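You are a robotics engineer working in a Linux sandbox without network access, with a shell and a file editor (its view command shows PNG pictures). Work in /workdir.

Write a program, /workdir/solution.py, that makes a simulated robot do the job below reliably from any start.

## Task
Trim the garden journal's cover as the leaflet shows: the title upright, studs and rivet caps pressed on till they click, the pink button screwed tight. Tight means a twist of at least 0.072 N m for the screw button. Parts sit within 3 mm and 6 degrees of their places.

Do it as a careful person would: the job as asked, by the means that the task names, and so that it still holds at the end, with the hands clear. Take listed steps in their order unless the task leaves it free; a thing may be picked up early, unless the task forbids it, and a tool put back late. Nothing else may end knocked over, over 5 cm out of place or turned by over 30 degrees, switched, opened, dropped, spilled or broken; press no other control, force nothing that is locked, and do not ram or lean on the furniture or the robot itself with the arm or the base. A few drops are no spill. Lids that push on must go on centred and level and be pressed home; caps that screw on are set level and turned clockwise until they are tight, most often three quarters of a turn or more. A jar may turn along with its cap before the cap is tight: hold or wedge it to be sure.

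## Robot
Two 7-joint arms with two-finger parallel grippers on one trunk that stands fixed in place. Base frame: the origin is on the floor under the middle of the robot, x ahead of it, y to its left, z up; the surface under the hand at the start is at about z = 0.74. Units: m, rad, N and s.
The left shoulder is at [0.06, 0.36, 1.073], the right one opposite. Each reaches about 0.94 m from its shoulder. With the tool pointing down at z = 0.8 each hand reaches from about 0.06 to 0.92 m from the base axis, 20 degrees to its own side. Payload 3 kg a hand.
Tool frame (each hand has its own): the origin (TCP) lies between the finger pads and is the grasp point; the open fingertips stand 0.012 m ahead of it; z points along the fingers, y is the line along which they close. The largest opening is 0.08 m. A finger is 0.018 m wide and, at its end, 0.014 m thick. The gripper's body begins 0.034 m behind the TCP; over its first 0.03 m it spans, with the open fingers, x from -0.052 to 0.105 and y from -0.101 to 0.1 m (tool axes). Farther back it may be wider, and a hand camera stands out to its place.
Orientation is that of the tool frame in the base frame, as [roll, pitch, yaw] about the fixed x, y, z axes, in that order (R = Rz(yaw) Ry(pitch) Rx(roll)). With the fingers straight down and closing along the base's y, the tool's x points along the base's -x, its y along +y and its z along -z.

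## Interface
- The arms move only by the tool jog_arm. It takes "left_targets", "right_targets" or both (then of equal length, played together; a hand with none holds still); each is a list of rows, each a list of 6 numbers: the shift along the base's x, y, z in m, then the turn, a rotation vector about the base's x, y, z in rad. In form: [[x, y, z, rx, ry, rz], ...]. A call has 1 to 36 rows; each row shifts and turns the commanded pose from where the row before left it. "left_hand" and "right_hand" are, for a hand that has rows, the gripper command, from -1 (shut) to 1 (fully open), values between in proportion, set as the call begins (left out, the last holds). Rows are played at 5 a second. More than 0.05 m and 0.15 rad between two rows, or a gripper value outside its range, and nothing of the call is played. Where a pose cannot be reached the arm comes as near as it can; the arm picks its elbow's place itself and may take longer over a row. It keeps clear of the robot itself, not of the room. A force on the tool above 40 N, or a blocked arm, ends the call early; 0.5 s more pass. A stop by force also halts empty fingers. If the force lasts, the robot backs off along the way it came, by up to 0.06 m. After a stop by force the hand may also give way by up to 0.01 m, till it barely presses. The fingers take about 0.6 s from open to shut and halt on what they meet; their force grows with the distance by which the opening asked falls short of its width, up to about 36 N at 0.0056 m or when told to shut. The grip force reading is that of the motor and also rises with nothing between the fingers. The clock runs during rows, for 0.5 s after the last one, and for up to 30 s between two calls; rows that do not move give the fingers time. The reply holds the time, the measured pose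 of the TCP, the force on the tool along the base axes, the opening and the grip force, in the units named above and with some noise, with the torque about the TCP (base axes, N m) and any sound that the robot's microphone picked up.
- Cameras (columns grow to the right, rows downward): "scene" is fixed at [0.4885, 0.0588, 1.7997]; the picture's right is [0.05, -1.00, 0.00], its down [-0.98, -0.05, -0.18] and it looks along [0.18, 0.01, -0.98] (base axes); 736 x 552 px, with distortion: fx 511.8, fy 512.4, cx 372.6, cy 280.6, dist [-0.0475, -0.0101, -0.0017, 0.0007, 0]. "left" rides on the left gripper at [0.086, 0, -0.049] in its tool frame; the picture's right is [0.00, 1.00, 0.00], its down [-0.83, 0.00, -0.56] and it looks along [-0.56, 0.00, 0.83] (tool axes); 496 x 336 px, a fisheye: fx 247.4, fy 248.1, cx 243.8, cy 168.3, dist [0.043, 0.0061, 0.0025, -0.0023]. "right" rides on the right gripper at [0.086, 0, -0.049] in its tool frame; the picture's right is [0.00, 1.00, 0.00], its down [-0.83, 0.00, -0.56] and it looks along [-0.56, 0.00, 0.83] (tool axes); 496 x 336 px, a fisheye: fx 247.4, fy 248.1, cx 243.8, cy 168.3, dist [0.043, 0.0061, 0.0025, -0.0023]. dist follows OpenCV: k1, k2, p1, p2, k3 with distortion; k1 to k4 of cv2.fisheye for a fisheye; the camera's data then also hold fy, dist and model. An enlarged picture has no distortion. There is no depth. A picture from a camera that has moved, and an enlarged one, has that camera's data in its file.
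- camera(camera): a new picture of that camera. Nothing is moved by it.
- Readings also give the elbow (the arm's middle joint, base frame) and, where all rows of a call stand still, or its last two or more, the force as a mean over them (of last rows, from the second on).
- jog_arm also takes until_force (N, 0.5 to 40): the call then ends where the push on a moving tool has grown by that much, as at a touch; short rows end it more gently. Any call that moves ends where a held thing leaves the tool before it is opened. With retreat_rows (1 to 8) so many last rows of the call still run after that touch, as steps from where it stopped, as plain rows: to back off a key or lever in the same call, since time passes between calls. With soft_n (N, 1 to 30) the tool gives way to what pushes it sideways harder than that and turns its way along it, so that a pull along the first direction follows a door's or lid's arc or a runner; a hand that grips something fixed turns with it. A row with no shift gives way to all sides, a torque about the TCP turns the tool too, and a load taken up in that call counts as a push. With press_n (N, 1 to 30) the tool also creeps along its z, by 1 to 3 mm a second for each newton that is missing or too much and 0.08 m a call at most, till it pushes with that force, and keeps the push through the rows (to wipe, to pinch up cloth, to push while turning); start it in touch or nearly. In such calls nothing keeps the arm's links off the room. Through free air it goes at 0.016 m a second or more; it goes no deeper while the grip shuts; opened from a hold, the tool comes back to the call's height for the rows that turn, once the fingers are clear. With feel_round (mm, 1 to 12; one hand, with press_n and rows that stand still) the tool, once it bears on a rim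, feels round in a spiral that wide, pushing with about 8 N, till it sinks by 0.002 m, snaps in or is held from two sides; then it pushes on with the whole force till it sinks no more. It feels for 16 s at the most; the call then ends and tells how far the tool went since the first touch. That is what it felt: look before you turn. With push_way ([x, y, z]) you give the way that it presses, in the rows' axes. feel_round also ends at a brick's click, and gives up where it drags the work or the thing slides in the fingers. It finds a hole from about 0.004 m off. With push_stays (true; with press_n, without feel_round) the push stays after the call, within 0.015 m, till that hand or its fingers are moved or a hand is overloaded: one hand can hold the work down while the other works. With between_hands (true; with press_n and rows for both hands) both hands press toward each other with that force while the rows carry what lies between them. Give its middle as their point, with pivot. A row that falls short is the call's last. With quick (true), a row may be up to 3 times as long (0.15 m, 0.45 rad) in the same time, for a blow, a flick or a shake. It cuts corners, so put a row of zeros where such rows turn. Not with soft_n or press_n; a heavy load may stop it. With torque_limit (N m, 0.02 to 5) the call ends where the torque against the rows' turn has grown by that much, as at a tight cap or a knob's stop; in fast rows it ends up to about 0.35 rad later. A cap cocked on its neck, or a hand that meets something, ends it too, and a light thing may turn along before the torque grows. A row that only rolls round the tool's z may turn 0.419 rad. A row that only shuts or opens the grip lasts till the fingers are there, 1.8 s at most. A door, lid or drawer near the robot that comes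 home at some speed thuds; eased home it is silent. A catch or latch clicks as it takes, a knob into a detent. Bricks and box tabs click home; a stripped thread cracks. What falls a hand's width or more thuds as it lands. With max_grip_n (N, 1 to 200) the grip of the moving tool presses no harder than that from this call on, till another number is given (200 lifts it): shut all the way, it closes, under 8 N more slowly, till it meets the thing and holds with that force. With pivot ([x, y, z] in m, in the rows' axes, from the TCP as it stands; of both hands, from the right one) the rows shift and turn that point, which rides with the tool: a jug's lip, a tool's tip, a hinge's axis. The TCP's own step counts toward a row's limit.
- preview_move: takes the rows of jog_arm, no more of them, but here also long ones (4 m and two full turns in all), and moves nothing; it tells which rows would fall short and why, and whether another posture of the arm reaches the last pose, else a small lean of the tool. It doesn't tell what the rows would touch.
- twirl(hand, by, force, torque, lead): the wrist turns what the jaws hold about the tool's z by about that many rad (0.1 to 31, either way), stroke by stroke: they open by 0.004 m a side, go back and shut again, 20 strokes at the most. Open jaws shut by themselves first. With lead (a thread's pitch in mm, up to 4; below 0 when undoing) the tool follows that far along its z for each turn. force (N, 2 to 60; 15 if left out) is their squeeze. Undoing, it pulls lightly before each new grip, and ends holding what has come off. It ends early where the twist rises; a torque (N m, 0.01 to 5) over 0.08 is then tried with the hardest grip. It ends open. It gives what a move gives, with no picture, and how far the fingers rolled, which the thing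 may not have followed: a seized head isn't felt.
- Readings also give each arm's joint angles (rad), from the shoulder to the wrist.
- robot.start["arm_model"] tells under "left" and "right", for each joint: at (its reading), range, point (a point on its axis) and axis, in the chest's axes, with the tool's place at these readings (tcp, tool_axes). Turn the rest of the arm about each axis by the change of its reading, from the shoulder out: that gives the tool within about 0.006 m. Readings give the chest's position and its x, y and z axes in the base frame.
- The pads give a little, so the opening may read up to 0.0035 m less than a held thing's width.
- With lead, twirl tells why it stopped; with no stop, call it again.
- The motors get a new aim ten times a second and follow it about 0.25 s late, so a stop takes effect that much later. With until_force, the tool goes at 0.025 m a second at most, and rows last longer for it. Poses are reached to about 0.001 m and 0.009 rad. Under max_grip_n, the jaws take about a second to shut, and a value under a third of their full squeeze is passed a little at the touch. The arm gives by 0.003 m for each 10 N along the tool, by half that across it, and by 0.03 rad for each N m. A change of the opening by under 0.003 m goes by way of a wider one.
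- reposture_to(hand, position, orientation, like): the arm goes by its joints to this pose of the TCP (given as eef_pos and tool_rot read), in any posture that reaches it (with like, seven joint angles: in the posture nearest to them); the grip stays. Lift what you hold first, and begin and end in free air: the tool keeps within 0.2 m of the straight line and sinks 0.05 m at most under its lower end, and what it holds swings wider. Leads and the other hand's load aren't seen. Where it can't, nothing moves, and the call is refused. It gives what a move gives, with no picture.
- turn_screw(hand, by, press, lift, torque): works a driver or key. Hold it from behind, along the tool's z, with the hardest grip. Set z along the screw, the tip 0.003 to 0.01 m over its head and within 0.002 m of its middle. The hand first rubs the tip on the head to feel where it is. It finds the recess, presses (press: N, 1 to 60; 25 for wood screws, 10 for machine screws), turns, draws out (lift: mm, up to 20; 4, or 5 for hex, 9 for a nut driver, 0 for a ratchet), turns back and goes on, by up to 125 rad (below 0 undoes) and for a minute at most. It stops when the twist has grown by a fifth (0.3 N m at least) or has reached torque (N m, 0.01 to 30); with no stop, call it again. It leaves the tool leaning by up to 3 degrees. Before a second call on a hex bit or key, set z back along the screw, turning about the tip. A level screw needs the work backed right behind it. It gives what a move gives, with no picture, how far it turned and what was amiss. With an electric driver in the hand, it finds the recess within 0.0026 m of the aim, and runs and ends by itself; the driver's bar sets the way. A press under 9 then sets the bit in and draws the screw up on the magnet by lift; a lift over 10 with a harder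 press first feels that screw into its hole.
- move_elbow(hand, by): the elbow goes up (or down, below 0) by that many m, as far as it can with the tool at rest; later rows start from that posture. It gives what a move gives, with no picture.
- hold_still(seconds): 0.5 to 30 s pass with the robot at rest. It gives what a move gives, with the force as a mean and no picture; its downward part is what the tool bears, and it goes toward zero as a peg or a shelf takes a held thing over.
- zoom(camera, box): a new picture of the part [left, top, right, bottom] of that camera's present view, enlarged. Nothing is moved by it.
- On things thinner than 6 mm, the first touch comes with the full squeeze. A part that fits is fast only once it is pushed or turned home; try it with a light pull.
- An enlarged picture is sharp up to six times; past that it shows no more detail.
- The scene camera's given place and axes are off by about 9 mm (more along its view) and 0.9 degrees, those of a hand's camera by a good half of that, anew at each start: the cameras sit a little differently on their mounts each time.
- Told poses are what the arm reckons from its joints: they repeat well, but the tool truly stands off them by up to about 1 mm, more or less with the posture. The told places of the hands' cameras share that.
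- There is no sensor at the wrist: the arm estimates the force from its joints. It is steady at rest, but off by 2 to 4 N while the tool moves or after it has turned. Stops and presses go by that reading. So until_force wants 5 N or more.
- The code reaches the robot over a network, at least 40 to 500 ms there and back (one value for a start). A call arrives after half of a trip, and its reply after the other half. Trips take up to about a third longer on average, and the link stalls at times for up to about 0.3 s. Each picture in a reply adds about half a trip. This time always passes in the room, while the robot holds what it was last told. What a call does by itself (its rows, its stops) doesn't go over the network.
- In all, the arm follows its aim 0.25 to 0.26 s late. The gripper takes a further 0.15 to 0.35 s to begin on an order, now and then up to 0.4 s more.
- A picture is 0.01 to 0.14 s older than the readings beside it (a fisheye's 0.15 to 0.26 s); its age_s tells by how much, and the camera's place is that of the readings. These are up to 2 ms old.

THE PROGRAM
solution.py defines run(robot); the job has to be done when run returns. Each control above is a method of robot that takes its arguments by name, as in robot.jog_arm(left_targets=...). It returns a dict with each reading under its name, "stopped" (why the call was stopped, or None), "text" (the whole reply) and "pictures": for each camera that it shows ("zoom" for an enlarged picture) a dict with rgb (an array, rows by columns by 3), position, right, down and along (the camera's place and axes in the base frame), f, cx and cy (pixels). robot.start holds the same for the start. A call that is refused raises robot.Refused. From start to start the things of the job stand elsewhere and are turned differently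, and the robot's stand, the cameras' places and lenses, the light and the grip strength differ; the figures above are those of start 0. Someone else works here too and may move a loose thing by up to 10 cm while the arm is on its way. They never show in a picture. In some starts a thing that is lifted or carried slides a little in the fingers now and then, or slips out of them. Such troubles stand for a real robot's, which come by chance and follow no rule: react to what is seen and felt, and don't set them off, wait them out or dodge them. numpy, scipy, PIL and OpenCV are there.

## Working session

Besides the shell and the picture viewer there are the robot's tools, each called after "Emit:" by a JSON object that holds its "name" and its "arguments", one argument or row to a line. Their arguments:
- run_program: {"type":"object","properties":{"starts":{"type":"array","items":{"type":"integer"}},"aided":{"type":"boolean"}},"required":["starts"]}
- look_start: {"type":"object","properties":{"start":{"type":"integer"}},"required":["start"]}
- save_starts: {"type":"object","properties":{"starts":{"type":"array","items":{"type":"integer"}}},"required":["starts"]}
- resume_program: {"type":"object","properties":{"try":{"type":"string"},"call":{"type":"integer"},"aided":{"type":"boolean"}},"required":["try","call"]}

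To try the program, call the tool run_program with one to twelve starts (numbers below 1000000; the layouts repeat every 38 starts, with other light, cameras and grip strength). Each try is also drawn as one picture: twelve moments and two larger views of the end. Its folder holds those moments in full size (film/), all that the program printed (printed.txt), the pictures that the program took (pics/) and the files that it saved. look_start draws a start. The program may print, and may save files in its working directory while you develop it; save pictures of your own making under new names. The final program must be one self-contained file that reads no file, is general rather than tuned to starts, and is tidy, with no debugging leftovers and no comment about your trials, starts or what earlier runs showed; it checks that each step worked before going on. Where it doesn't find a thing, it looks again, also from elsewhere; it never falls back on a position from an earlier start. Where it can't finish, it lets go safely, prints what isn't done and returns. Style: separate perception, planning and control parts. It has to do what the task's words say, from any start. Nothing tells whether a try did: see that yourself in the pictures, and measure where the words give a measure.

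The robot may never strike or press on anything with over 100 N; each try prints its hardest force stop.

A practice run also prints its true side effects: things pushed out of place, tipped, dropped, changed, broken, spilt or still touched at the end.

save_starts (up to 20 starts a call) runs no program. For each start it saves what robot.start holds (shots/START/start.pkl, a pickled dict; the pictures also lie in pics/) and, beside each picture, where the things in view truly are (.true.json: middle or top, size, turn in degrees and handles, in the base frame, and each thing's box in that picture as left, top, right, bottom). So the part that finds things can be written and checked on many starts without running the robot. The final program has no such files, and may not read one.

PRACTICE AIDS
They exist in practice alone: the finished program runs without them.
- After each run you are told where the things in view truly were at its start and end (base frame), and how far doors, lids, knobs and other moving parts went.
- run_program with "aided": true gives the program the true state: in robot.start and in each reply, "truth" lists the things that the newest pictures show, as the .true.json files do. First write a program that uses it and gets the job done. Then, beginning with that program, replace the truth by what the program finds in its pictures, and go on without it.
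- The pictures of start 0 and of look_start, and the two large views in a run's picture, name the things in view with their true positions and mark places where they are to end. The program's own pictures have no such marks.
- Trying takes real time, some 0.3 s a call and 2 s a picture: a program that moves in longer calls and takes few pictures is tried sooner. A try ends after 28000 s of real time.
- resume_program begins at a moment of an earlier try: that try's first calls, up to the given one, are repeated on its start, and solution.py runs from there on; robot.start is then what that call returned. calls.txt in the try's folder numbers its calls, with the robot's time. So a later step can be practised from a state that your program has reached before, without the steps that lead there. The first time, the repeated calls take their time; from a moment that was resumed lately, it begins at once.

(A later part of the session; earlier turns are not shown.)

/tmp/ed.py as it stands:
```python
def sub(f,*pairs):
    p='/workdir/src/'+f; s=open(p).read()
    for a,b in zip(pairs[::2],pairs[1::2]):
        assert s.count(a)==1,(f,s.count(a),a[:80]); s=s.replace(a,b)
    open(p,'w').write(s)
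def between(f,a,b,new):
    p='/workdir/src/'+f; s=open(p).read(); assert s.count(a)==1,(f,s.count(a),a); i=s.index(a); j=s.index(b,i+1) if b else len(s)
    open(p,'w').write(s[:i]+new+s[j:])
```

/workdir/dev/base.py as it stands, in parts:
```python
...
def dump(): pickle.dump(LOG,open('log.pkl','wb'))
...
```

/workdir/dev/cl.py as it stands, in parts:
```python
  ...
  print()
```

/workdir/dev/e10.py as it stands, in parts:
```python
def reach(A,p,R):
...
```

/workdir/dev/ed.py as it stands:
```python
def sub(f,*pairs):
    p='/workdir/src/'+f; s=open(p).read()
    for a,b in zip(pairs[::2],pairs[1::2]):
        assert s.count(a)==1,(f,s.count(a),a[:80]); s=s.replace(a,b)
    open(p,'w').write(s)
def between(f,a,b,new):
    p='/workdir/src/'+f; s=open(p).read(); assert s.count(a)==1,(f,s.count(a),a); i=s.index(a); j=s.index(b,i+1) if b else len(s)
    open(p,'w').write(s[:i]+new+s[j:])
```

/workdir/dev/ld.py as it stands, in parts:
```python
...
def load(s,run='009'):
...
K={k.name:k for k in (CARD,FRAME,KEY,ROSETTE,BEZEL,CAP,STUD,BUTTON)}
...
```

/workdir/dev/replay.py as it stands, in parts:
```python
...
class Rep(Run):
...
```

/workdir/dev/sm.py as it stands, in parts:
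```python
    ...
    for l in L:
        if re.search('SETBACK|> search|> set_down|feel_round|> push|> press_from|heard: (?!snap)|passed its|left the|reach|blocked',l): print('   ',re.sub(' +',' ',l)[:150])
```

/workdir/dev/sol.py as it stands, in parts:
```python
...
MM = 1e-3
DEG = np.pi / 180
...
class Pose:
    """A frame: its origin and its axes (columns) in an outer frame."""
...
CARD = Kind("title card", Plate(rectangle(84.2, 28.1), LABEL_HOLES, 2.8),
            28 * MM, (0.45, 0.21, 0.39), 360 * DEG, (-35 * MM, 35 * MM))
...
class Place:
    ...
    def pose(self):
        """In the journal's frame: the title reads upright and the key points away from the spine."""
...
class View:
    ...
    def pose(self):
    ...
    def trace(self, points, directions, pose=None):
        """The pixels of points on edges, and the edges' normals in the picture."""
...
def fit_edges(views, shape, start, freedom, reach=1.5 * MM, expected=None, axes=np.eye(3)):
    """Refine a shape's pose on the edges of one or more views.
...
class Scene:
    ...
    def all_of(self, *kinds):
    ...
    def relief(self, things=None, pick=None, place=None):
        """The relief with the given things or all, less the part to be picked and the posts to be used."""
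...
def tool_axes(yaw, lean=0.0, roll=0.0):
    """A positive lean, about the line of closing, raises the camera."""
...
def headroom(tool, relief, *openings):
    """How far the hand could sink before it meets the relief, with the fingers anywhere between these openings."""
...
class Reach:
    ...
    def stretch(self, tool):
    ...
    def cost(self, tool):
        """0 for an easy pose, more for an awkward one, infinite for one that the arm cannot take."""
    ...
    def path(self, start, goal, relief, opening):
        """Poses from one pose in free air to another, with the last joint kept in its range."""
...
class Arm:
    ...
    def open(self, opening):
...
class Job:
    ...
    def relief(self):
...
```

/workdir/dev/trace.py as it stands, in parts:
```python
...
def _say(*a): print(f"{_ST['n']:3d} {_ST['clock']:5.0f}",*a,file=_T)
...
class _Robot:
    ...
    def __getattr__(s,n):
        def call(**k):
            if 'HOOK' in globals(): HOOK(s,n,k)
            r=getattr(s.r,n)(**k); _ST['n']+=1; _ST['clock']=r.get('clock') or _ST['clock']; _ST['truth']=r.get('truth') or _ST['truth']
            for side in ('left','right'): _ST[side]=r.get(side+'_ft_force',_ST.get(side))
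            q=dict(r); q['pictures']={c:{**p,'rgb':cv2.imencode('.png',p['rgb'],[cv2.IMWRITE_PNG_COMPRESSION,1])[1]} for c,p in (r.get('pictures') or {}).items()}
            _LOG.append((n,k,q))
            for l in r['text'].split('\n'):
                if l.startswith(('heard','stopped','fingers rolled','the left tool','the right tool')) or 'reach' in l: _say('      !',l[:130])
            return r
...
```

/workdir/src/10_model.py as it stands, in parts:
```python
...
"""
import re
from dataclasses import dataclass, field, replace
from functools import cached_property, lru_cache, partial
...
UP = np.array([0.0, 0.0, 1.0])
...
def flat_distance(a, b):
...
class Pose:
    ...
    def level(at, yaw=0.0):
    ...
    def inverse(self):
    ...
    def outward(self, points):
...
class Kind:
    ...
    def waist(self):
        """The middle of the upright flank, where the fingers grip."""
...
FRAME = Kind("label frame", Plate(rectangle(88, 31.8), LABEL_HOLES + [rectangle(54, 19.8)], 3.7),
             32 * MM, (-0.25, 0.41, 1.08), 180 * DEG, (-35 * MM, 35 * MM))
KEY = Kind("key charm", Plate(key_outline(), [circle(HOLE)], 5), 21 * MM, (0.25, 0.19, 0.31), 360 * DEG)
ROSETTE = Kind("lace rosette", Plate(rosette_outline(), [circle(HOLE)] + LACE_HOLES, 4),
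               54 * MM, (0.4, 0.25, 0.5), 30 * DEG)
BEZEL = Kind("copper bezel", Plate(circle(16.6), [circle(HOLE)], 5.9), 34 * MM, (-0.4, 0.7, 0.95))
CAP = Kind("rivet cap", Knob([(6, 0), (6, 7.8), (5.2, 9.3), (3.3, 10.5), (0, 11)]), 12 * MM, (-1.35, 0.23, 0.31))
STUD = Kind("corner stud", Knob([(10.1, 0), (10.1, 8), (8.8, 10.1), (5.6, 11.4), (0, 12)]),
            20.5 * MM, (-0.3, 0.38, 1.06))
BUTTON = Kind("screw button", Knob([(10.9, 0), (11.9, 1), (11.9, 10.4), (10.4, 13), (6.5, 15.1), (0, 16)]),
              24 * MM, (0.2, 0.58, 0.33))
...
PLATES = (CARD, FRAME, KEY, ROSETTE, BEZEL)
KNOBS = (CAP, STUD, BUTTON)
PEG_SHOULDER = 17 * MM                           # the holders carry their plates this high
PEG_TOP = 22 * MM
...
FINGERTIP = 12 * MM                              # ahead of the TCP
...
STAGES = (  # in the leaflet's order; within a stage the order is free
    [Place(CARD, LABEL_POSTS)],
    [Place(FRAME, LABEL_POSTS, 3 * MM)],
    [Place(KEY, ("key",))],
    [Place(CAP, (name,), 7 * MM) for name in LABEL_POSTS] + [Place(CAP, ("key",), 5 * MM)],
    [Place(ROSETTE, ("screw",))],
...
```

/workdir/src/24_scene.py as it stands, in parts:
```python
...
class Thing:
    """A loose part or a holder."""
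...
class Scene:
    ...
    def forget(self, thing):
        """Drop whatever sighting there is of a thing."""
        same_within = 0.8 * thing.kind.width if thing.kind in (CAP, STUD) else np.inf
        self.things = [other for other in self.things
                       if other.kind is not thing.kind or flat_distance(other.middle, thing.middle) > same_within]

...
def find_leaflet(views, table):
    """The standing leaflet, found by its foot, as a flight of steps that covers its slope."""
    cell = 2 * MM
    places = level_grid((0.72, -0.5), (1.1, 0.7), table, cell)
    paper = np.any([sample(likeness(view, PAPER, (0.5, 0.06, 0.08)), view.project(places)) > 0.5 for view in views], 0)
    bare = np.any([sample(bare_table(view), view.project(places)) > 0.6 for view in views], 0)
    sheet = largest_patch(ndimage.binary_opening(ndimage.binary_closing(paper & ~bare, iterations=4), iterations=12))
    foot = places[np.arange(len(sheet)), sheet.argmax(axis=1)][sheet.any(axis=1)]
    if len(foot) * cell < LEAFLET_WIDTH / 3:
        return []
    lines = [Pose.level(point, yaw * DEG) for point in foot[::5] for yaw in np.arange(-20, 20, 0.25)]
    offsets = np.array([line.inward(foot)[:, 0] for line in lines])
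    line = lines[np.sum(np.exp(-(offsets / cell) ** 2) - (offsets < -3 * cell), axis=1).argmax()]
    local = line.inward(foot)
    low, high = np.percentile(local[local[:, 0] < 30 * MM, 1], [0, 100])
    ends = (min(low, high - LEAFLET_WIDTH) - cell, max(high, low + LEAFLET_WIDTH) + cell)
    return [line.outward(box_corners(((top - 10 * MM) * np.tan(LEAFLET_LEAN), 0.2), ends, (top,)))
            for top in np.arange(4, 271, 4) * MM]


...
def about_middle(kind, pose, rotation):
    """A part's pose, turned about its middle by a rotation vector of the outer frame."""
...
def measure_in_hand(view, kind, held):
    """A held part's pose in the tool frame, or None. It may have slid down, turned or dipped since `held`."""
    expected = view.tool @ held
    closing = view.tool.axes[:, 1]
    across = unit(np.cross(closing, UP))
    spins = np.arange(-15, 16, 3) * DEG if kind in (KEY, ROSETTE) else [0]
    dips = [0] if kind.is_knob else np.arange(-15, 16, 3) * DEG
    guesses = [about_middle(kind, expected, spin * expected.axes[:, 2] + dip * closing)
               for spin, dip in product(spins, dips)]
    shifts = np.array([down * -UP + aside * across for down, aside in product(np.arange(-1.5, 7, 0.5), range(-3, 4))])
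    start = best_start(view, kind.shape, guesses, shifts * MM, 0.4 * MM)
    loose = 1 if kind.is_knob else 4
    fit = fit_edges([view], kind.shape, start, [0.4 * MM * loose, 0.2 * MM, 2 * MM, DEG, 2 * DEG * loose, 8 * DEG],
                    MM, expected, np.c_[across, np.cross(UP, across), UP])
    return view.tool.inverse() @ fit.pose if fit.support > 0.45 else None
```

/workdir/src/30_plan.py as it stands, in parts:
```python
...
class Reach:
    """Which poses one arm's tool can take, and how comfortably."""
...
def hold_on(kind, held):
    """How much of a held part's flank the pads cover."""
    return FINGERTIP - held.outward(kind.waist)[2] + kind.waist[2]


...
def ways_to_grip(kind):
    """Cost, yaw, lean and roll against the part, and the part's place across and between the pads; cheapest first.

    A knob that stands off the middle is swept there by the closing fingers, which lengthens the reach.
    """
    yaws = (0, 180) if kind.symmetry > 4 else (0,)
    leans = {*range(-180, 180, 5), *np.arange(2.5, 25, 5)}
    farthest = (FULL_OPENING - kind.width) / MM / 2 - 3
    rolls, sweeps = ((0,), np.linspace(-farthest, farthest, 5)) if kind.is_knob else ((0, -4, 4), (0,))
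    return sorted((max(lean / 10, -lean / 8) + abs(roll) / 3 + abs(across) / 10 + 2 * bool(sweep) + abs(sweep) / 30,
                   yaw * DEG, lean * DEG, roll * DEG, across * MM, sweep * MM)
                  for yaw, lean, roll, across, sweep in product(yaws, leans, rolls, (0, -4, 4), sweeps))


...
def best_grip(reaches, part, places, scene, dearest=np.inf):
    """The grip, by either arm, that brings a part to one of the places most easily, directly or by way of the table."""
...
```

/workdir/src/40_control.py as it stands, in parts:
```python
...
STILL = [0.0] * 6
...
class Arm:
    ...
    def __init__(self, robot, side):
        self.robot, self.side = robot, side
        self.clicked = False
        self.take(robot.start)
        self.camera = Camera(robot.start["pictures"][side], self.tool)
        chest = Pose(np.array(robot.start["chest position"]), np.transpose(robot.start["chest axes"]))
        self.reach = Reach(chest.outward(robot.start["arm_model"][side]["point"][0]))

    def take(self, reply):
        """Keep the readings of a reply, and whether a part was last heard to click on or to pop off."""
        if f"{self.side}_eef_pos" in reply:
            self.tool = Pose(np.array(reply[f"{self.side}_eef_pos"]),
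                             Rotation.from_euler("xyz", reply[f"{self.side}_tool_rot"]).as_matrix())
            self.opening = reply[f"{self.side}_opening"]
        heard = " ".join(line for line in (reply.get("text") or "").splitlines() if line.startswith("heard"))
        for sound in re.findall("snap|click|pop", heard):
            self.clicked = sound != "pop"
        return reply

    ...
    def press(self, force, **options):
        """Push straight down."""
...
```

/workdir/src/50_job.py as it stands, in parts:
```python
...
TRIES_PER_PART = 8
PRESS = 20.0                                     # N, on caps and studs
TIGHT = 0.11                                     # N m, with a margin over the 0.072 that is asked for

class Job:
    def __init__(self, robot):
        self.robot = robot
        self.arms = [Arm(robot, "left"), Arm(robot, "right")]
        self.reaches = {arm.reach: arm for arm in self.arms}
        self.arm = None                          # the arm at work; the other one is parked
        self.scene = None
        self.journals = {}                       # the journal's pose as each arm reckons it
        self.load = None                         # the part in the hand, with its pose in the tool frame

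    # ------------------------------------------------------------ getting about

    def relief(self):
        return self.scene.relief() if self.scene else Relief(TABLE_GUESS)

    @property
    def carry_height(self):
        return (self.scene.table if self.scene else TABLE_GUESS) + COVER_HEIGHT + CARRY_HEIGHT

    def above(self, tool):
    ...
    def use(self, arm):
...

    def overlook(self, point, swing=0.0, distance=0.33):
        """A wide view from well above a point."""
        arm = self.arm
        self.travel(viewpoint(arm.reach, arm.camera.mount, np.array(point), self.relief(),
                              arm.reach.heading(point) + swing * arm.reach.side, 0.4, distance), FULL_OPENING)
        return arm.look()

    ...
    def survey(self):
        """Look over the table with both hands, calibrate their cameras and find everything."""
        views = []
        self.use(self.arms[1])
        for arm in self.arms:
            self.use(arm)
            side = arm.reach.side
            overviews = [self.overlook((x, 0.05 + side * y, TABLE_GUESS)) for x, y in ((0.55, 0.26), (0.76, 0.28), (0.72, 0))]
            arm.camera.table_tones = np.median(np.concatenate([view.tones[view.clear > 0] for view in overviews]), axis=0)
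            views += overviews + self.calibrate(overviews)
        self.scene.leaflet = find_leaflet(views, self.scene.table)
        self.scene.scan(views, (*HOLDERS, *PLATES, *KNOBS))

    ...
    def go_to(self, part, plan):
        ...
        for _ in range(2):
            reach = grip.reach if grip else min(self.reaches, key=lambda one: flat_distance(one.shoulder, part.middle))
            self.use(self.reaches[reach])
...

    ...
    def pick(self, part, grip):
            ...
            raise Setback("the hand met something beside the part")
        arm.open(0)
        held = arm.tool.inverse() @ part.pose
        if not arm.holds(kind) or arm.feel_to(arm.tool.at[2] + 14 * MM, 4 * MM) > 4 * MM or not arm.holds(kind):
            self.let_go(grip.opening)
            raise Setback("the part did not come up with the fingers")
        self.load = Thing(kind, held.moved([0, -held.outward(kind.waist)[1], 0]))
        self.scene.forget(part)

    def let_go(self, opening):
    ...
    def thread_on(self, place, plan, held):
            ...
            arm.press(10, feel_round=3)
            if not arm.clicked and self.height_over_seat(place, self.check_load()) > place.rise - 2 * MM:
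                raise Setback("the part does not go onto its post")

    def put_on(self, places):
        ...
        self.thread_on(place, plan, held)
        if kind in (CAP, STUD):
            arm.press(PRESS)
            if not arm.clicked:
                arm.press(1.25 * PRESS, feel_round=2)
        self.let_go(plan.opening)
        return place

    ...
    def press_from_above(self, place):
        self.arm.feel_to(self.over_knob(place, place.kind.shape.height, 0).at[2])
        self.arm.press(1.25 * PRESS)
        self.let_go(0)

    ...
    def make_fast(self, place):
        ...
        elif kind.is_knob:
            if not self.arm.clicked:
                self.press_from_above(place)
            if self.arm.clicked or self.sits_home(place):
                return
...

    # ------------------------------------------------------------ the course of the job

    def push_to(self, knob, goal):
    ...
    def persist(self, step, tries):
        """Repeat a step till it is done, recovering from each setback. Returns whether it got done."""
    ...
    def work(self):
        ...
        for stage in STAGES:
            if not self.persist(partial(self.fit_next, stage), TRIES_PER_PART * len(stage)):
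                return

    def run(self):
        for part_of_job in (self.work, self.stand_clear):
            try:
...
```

```bash
cd /workdir; cat > /tmp/a.py <<'E'
import sys; sys.path.insert(0,'/workdir/dev')
from replay import *
for nm,n in (('021_start6',40),('021_start3',34)):
    R=Rep(nm,n); sc=R.scene; t=sc.all_of(CARD)[0]; print(t.pose.at,t.pose.yaw/DEG); reach=R.job.arms[0].reach; rel=sc.relief(pick=t)
    print(sc.leaflet[0][:2]*1e3)
    pickle.dump((sc.journal.at,sc.journal.axes,sc.leaflet,[(t.kind.name,t.pose.at,t.pose.axes) for t in sc.things]),open(f'/tmp/sc_{nm}.pkl','wb'))
    for yaw in (0,180):
      for roll in (0,-4,4,-8,8,-12,12,-16,16):
        row=[]
        for lean in (-20,0,20):
            ax=t.pose.axes@tool_axes(yaw*DEG,lean*DEG,roll*DEG); tool=Pose(t.middle-ax@[0,0,5.5*MM],ax)
            row.append(f"{reach.stretch(tool):.4f} c{reach.cost(tool):.1f} h{headroom(tool,rel,.028,.034)*1e3:.1f}")
        print(yaw,roll,row)
E
python3 /tmp/a.py
```

```text
Setback: no hand can grip the title card.
[0.86 0.43 0.76] -81.71134381379022
[[962.77  43.86 743.44]
 [922.04 487.07 743.44]]
0 0 ['0.7296 cinf h-37.6', '0.7286 cinf h-34.0', '0.7369 cinf h-45.5']
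0 -4 ['0.7160 c1.8 h-24.4', '0.7151 c1.7 h-23.0', '0.7231 cinf h-30.9']
0 4 ['0.7438 cinf h-49.8', '0.7428 cinf h-49.2', '0.7512 cinf h-56.3']
0 -8 ['0.7032 c0.9 h-10.0', '0.7023 c0.9 h-8.1', '0.7101 c1.4 h-17.9']
0 8 ['0.7585 cinf h-60.7', '0.7575 cinf h-60.6', '0.7659 cinf h-67.9']
0 -12 ['0.6913 c0.1 h-4.2', '0.6904 c0.1 h-1.9', '0.6978 c0.6 h-4.2']
0 12 ['0.7737 cinf h-70.3', '0.7727 cinf h-68.1', '0.7811 cinf h-75.0']
0 -16 ['0.6803 c0.0 h-6.2', '0.6794 c0.1 h-4.0', '0.6865 c0.1 h-6.2']
0 16 ['0.7892 cinf h-81.5', '0.7882 cinf h-79.7', '0.7966 cinf h-86.2']
180 0 ['0.7369 cinf h-45.5', '0.7286 cinf h-34.0', '0.7296 cinf h-37.6']
180 -4 ['0.7512 cinf h-56.3', '0.7428 cinf h-49.2', '0.7438 cinf h-49.8']
180 4 ['0.7231 cinf h-30.9', '0.7151 c2.3 h-23.0', '0.7160 c2.3 h-24.4']
180 -8 ['0.7659 cinf h-67.9', '0.7575 cinf h-60.6', '0.7585 cinf h-60.7']
180 8 ['0.7101 c1.9 h-17.9', '0.7023 c1.4 h-8.1', '0.7032 c1.5 h-10.0']
180 -12 ['0.7811 cinf h-75.0', '0.7727 cinf h-68.1', '0.7737 cinf h-70.3']
180 12 ['0.6978 c1.1 h-4.2', '0.6904 c0.6 h-1.9', '0.6913 c0.7 h-4.2']
180 -16 ['0.7966 cinf h-86.2', '0.7882 cinf h-79.7', '0.7892 cinf h-81.5']
180 16 ['0.6865 c0.6 h-6.2', '0.6794 c0.6 h-4.0', '0.6803 c0.6 h-6.2']
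[0.85 0.31 0.76] 93.54872902041078
[[931.57 -74.66 744.51]
 [922.23 353.39 744.51]]
0 0 ['0.7282 cinf h-29.1', '0.7153 c2.3 h-21.6', '0.7120 c2.1 h-25.1']
0 -4 ['0.7424 cinf h-40.5', '0.7294 cinf h-32.8', '0.7260 cinf h-35.9']
0 4 ['0.7145 c2.2 h-18.5', '0.7020 c1.4 h-6.6', '0.6987 c1.2 h-14.5']
0 -8 ['0.7571 cinf h-51.4', '0.7440 cinf h-44.2', '0.7406 cinf h-46.8']
0 8 ['0.7015 c1.4 h-4.2', '0.6894 c0.6 h-0.4', '0.6863 c0.6 h-2.8']
0 -12 ['0.7721 cinf h-62.5', '0.7590 cinf h-55.7', '0.7556 cinf h-57.9']
0 12 ['0.6893 c0.6 h-4.8', '0.6776 c0.6 h-2.5', '0.6747 c0.6 h-4.8']
0 -16 ['0.7874 cinf h-69.8', '0.7744 cinf h-63.3', '0.7710 cinf h-65.8']
0 16 ['0.6779 c0.6 h-6.7', '0.6669 c0.6 h-4.5', '0.6641 c0.6 h-6.7']
180 0 ['0.7120 c1.5 h-25.1', '0.7153 c1.7 h-21.6', '0.7282 cinf h-29.1']
180 -4 ['0.6987 c0.6 h-14.5', '0.7020 c0.8 h-6.6', '0.7145 c1.7 h-18.5']
180 4 ['0.7260 cinf h-35.9', '0.7294 cinf h-32.8', '0.7424 cinf h-40.5']
180 -8 ['0.6863 c0.0 h-2.8', '0.6894 c0.0 h-0.4', '0.7015 c0.8 h-4.2']
180 8 ['0.7406 cinf h-46.8', '0.7440 cinf h-44.2', '0.7571 cinf h-51.4']
180 -12 ['0.6747 c0.0 h-4.8', '0.6776 c0.0 h-2.5', '0.6893 c0.0 h-4.8']
180 12 ['0.7556 cinf h-57.9', '0.7590 cinf h-55.7', '0.7721 cinf h-62.5']
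180 -16 ['0.6641 c0.0 h-6.7', '0.6669 c0.0 h-4.5', '0.6779 c0.1 h-6.7']
180 16 ['0.7710 cinf h-65.8', '0.7744 cinf h-63.3', '0.7874 cinf h-69.8']
```

```bash
cd /workdir; t(){ awk -v a=$2 -v b=$3 '$1>=a && $1<=b' runs/$1/trace.txt | grep -v "> use" | sed 's/  */ /g' | cut -c1-150; echo; }; t 021_start4 154 170; t 021_start5 135 146; t 021_start5 167 182; t 021_start16 204 218; t 021_start16 347 358; python3 dev/cl.py 021_start16 205 206 348 349
```

```text
157 338 feel_to [left 0.7541 0.005] -> 0.0007458 @[666.8 -46. 754.8] F[-1.2, 0.2, 0.2] 
160 344 SETBACK the part did not come up with the fingers
162 347 feel_to [left 0.8385 0.005] -> 0.0001999 @[666.9 -45.9 838.3] F[0.1, 0.0, 0.1] 
163 347 > examine [<cap P[641.1 -92.5 740.5] y0.1 t0.0 s0.64> -1.394]
168 354 measure -> <cap P[641. -93.2 739.8] y-0.2 t3.6 s0.98> ERR [ 0.2 -0.5 0.3] yaw 0.0 tilt 4/0
168 354 > pick [<grip c0.3 P[641.2 -93.5 754.1] y100.0 t180.0 o26>]

138 330 feel_to [left 0.7556 0.005] -> 9.621e-05 @[733.1 -85.6 755.5] F[-0.8, 0.4, 0.6] 
141 337 SETBACK the part did not come up with the fingers
143 340 feel_to [left 0.8385 0.005] -> 0 @[733.1 -85.8 838.5] F[-0.2, 0.1, 0.1] 
145 354 > examine [<cap P[793.9 -88.3 740.5] y0.0 t0.0 s0.71> 1.222]

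167 410 > examine [<cap P[733.9 -86.2 740.6] y0.0 t0.0 s0.99> -0.6981]
172 421 measure -> None 
174 427 measure -> None 
174 427 SETBACK the rivet cap is not where it was seen
176 431 feel_to [left 0.8387 0.005] -> 0 @[729.8 -80. 838.7] F[-0.3, 0.6, 0.0] 
177 431 > examine [<cap P[657.3 -29.1 740.5] y0.0 t0.0 s0.63> -1.396]
182 439 measure -> <cap P[656.9 -29.3 740.1] y0.5 t3.8 s0.97> ERR [0.1 0.4 0.6] yaw 0.0 tilt 4/0
182 439 > pick [<grip c0.1 P[657.1 -29.6 754.4] y100.0 t180.0 o26>]

205 457 feel_to [left 0.7798 0.004] -> 0.0002 @[532.5 251.3 779.6] F[-1.5, -1.2, -0.7] 
205 457 > line_up [copper bezel (screw) <grip c0.7 P[680.5 46.3 799.3] y110.3 t179.9 o44>]
206 459 ! stopped in row 8 (left hand): the held thing left the tool; the commanded pose is now the measured one
206 459 SETBACK stopped in row 8 (left hand): the held thing left the tool; the commanded pose is now the measured one
208 462 feel_to [left 0.8386 0.005] -> 5.613e-05 @[611. 141.1 838.5] F[-0.6, -0.3, -0.1] 
209 462 > search [copper bezel]
211 467 > examine [<bezel P[584. 201.5 740.6] y-0.2 t0.0 s0.82> -1.574]
216 478 measure -> None 
218 485 measure -> <bezel P[583.7 202.9 744.5] y0.2 t14.6 s0.81> ERR [-0.4 0.1 0.4] yaw -0.0 tilt 15/15
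218 485 > pick [<grip c0.6 P[583.3 196.9 756.5] y86.2 t165.4 o48>]

348 938 feel_to [right 0.7679 0.004] -> 0.0004 @[787.3 -90.2 767.5] F[-0.4, 0.8, 0.2] 
348 938 > line_up [corner stud (head, open side) <grip c0.4 P[773.9 -8.2 796.4] y-170.2 t174.9 o30>]
349 941 ! stopped in row 12 (right hand): the held thing left the tool; the commanded pose is now the measured one
349 941 SETBACK stopped in row 12 (right hand): the held thing left the tool; the commanded pose is now the measured one
351 944 feel_to [right 0.8384 0.005] -> 0 @[776. -18.8 838.4] F[0.3, 0.2, -0.4] 
352 944 > examine [<stud P[787.5 -55.2 739.7] y-0.1 t0.0 s0.63> 1.394]
357 954 measure -> <stud P[788.3 -55.2 739.2] y-0.3 t2.8 s0.79> ERR [-0.6 -0.5 -0.8] yaw -0.0 tilt 3/0
357 954 > pick [<grip c1.9 P[788.2 -56.4 754.3] y-100.0 t175.0 o34>]

205 jog 6 [ 0.  0. 14.] {'until_force': 7.0} @ [532.5 251.3 779.6] [-179.9   -0.3  117.6] F [-1.5, -1.2, -0.7] o 32.9 
206 jog 12 [ 148. -205.   59.] {} @ [611.7 138.9 837.8] [-179.6   -0.6  113.7] F [-1.4, -1.4, -0.1] o 0.0 stopped in row 8 (left hand): the held thing left the tool; the comman

348 jog 6 [ 0.  0. 14.] {'until_force': 7.0} @ [787.3 -90.2 767.5] [ 179.9    5.2 -110.3] F [-0.4, 0.8, 0.2] o 19.8 
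349 jog 13 [-13.  82.  70.] {} @ [775.3 -17.1 837.9] [-179.8    4.5 -162. ] F [-0.8, 4.2, 0.3] o 0.0 stopped in row 12 (right hand): the held thing left the tool; the comm
```

```bash
cd /workdir; cat runs/0{18,19,20,21}_*/trace.txt | grep -o "heard.*" | sort | uniq -c; cat > /tmp/c.py <<'E'
import sys; sys.path.insert(0,'/workdir/dev')
from ed import *
sub('24_scene.py','(top - 10 * MM) * np.tan','(top - 5 * MM) * np.tan',
'''    fit = fit_edges([view], kind.shape, start, [0.4 * MM * loose, 0.2 * MM, 2 * MM, DEG, 2 * DEG * loose, 8 * DEG],
                    MM, expected, np.c_[across, np.cross(UP, across), UP])
''','''    freedom = [0.4 * MM * loose, 0.2 * MM, 2 * MM, DEG + abs(held.axes[1, 2]), 2 * DEG * loose, 8 * DEG]
    fit = fit_edges([view], kind.shape, start, freedom, MM, expected, np.c_[across, np.cross(UP, across), UP])
''','''    guesses = [about_middle(kind, expected, spin * expected.axes[:, 2] + dip * closing)
               for spin, dip in product(spins, dips)]
''','''    squared = held.axes[1, 2] * np.cross(closing, expected.axes[:, 2])      # the pads may have set it square
    guesses = [about_middle(kind, expected, spin * expected.axes[:, 2] + dip * closing + roll * squared)
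               for spin, dip, roll in product(spins, dips, (0, 0.5, 1) if abs(held.axes[1, 2]) > 2 * DEG else [0])]
''')
sub('30_plan.py','''    return FINGERTIP - held.outward(kind.waist)[2] + kind.waist[2]
''','''    return FINGERTIP - held.outward(kind.waist)[2] + kind.waist[2] - abs(held.axes[1, 2]) * kind.width / 2
''','else ((0, -4, 4), (0,))','else (range(-12, 13, 2), (0,))')
sub('40_control.py','        self.clicked = False\n','        self.clicks = 0\n',
'and whether a part was last heard to click on or to pop off."""','and count the parts heard to click on, less those that pop off."""',
'''        for sound in re.findall("snap|click|pop", heard):
            self.clicked = sound != "pop"
''','''        self.clicks += heard.count("snap") + heard.count("click") - heard.count("pop")
''')
sub('10_model.py','import re\n','','KNOBS = (CAP, STUD, BUTTON)\n','SNAP_ONS = (CAP, STUD)\nKNOBS = (*SNAP_ONS, BUTTON)\n')
sub('24_scene.py','thing.kind in (CAP, STUD)','thing.kind in SNAP_ONS')
sub('50_job.py','PRESS = 20.0                                     # N, on caps and studs\n','LIGHT_PRESS, FIRM_PRESS = 12.0, 25.0             # N, on caps and studs\n',
'''        if kind in (CAP, STUD):
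            arm.press(PRESS)
            if not arm.clicked:
                arm.press(1.25 * PRESS, feel_round=2)
''','''        if kind in SNAP_ONS and not self.clicked:
            arm.press(LIGHT_PRESS)
            if not self.clicked:
                arm.press(1.5 * LIGHT_PRESS, feel_round=2)
''','if not arm.clicked and self.height','if not self.clicked and self.height','self.arm.press(1.25 * PRESS)','self.arm.press(FIRM_PRESS)',
'''            if not self.arm.clicked:
                self.press_from_above(place)
            if self.arm.clicked or''','''            if not self.clicked:
                self.press_from_above(place)
            if self.clicked or''','''        for arm in self.arms:
            arm.clicked = False
''','''        self.earlier_clicks = self.clicks
''','''        self.load = None                         # the part in the hand, with its pose in the tool frame
''','''        self.load = None                         # the part in the hand, with its pose in the tool frame
        self.earlier_clicks = 0                  # those heard before the present part was taken up

    @property
    def clicks(self):
        return sum(arm.clicks for arm in self.arms)

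    @property
    def clicked(self):
        return self.clicks > self.earlier_clicks
''','''    # ------------------------------------------------------------ the course of the job
''','''    def press_again(self):
        """Go over the caps and studs, the latest first, while there are fewer clicks than parts."""
        pressed = [place for place in self.scene.fitted if place.kind in SNAP_ONS]
        for place in reversed(pressed):
            if self.clicks < len(pressed):
                self.use(self.nearer_arm((self.scene.journal @ place.pose).at))
                self.press_from_above(place)
        return True

    # ------------------------------------------------------------ the course of the job
''','''TRIES_PER_PART * len(stage)):
                return
''','''TRIES_PER_PART * len(stage)):
                return
            if stage[0].kind in SNAP_ONS:
                self.persist(self.press_again, 2)
''','''    def overlook(self''','''    def nearer_arm(self, point):
        return min(self.arms, key=lambda arm: flat_distance(arm.reach.shoulder, point))

    def overlook(self''','''min(self.reaches, key=lambda one: flat_distance(one.shoulder, part.middle))''','''self.nearer_arm(part.middle).reach''',
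'''        arm.open(0)
        held = arm''','''        arm.open(0)
        self.scene.forget(part)
        held = arm''','''[1], 0]))
        self.scene.forget(part)
''','''[1], 0]))
''')
E
python3 /tmp/c.py; cat > dev/drop.py <<'E'


# ---- dev: injected drops
import random
MAXSB=25
_DROP={'seen':None,'n':0,'rng':None}
DROP_P={CARD:.6,FRAME:.5,KEY:.6,ROSETTE:.4,BEZEL:.4,CAP:.3,STUD:.2,BUTTON:.5}
def HOOK(s,n,k):
    job=_ST.get('job')
    if n!='jog_arm' or not job or not job.load or job.load is _DROP['seen']: return
    side=job.arm.side; rows=k[side+'_targets']
    if np.abs(np.array(rows)[:,:2]).sum()<.04: return
    _DROP['seen']=job.load; rng=_DROP['rng']=_DROP['rng'] or random.Random(str(s.start['left_eef_pos']))
    kind=job.load.kind; times=_DROP.get(kind,0)
    if rng.random()>DROP_P[kind] or times>=(2 if kind in SNAP_ONS else 1): return
    _DROP[kind]=times+1
    w=job.arm.opening; i=rng.randint(0,max(0,len(rows)-6))
    if i: s.r.jog_arm(**{side+'_targets':rows[:i]})
    r=s.r.jog_arm(**{side+'_targets':rows[i:i+5],side+'_hand':min(1,2*(w+.012)/.08-1)}); heard=[l for l in r['text'].split('\n') if l.startswith('heard')]
    r=dict(s.r.jog_arm(**{side+'_targets':[STILL]*3,side+'_hand':-1}))
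    r['stopped']='DROPPED '+kind.name; _say('INJECT',kind.name,heard,np.array(r[side+'_eef_pos'])*1e3); _DROP['kind']=kind
    return r
_rec=Job.recover
def _r(self):
    _rec(self); kind=_DROP.pop('kind',None)
    if kind:
        t=self.robot.r.camera(camera='scene').get('truth') or []
        t=sorted([x for x in t+_ST['truth'] if x['name']==kind.name],key=lambda x:(-round(x['tilt']/10),flat_distance(x['centre'],self.arm.tool.at)))[:1]
        _say('LANDED',*[(np.array(x['centre'])*1e3,x['yaw'],x['tilt']) for x in t])
Job.recover=_r
E
python3 - <<'E'
p='/workdir/dev/trace.py'; s=open(p).read()
s=s.replace("""            if 'HOOK' in globals(): HOOK(s,n,k)
            r=getattr(s.r,n)(**k);""","""            r=('HOOK' in globals() and HOOK(s,n,k)) or getattr(s.r,n)(**k);""")
open(p,'w').write(s)
p='/workdir/dev/sm.py'; s=open(p).read()
s=s.replace("'SETBACK|","'SETBACK(?! DROP| stopped)|INJECT|LANDED|").replace("[:150]","[:120]")
open(p,'w').write(s)
E
./build.sh dev/trace.py dev/drop.py; cat > /tmp/a.py <<'E'
import sys; sys.path.insert(0,'/workdir/dev')
from rp import *
for nm in ('021_start6','021_start3'):
    a,ax,leaf,T=pickle.load(open(f'/tmp/sc_{nm}.pkl','rb')); sc=Scene(Pose(a,ax),[l+[.0025,0,0] for l in leaf],[Thing(K[n],Pose(p,q)) for n,p,q in T])
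    t=sc.all_of(CARD)[0]
    if t.pose.yaw>0: t.pose=t.pose@Pose.level(np.zeros(3),np.pi)
    t0=time.time(); g=best_grip([Reach([.06,.36,1.073]),Reach([.06,-.36,1.073])],t,STAGES[0],sc); print(time.time()-t0,g and (g.cost,g.opening,g.tool.at*1e3,180-g.tool.tilt/DEG,hold_on(CARD,g.tool.inverse()@t.pose)))
E
python3 /tmp/a.py
```

```text
     10 heard: pop
    164 heard: snap
      1 heard: thud
0.5825521945953369 (np.float64(10.458168831136682), 0.042, array([864.28, 430.48, 767.72]), 12.542206198493204, np.float64(0.002602041269284026))
0.3811767101287842 (np.float64(4.259218917822833), 0.042, array([854.  , 314.54, 766.46]), 6.000000000000142, np.float64(0.00437283341094997))
```

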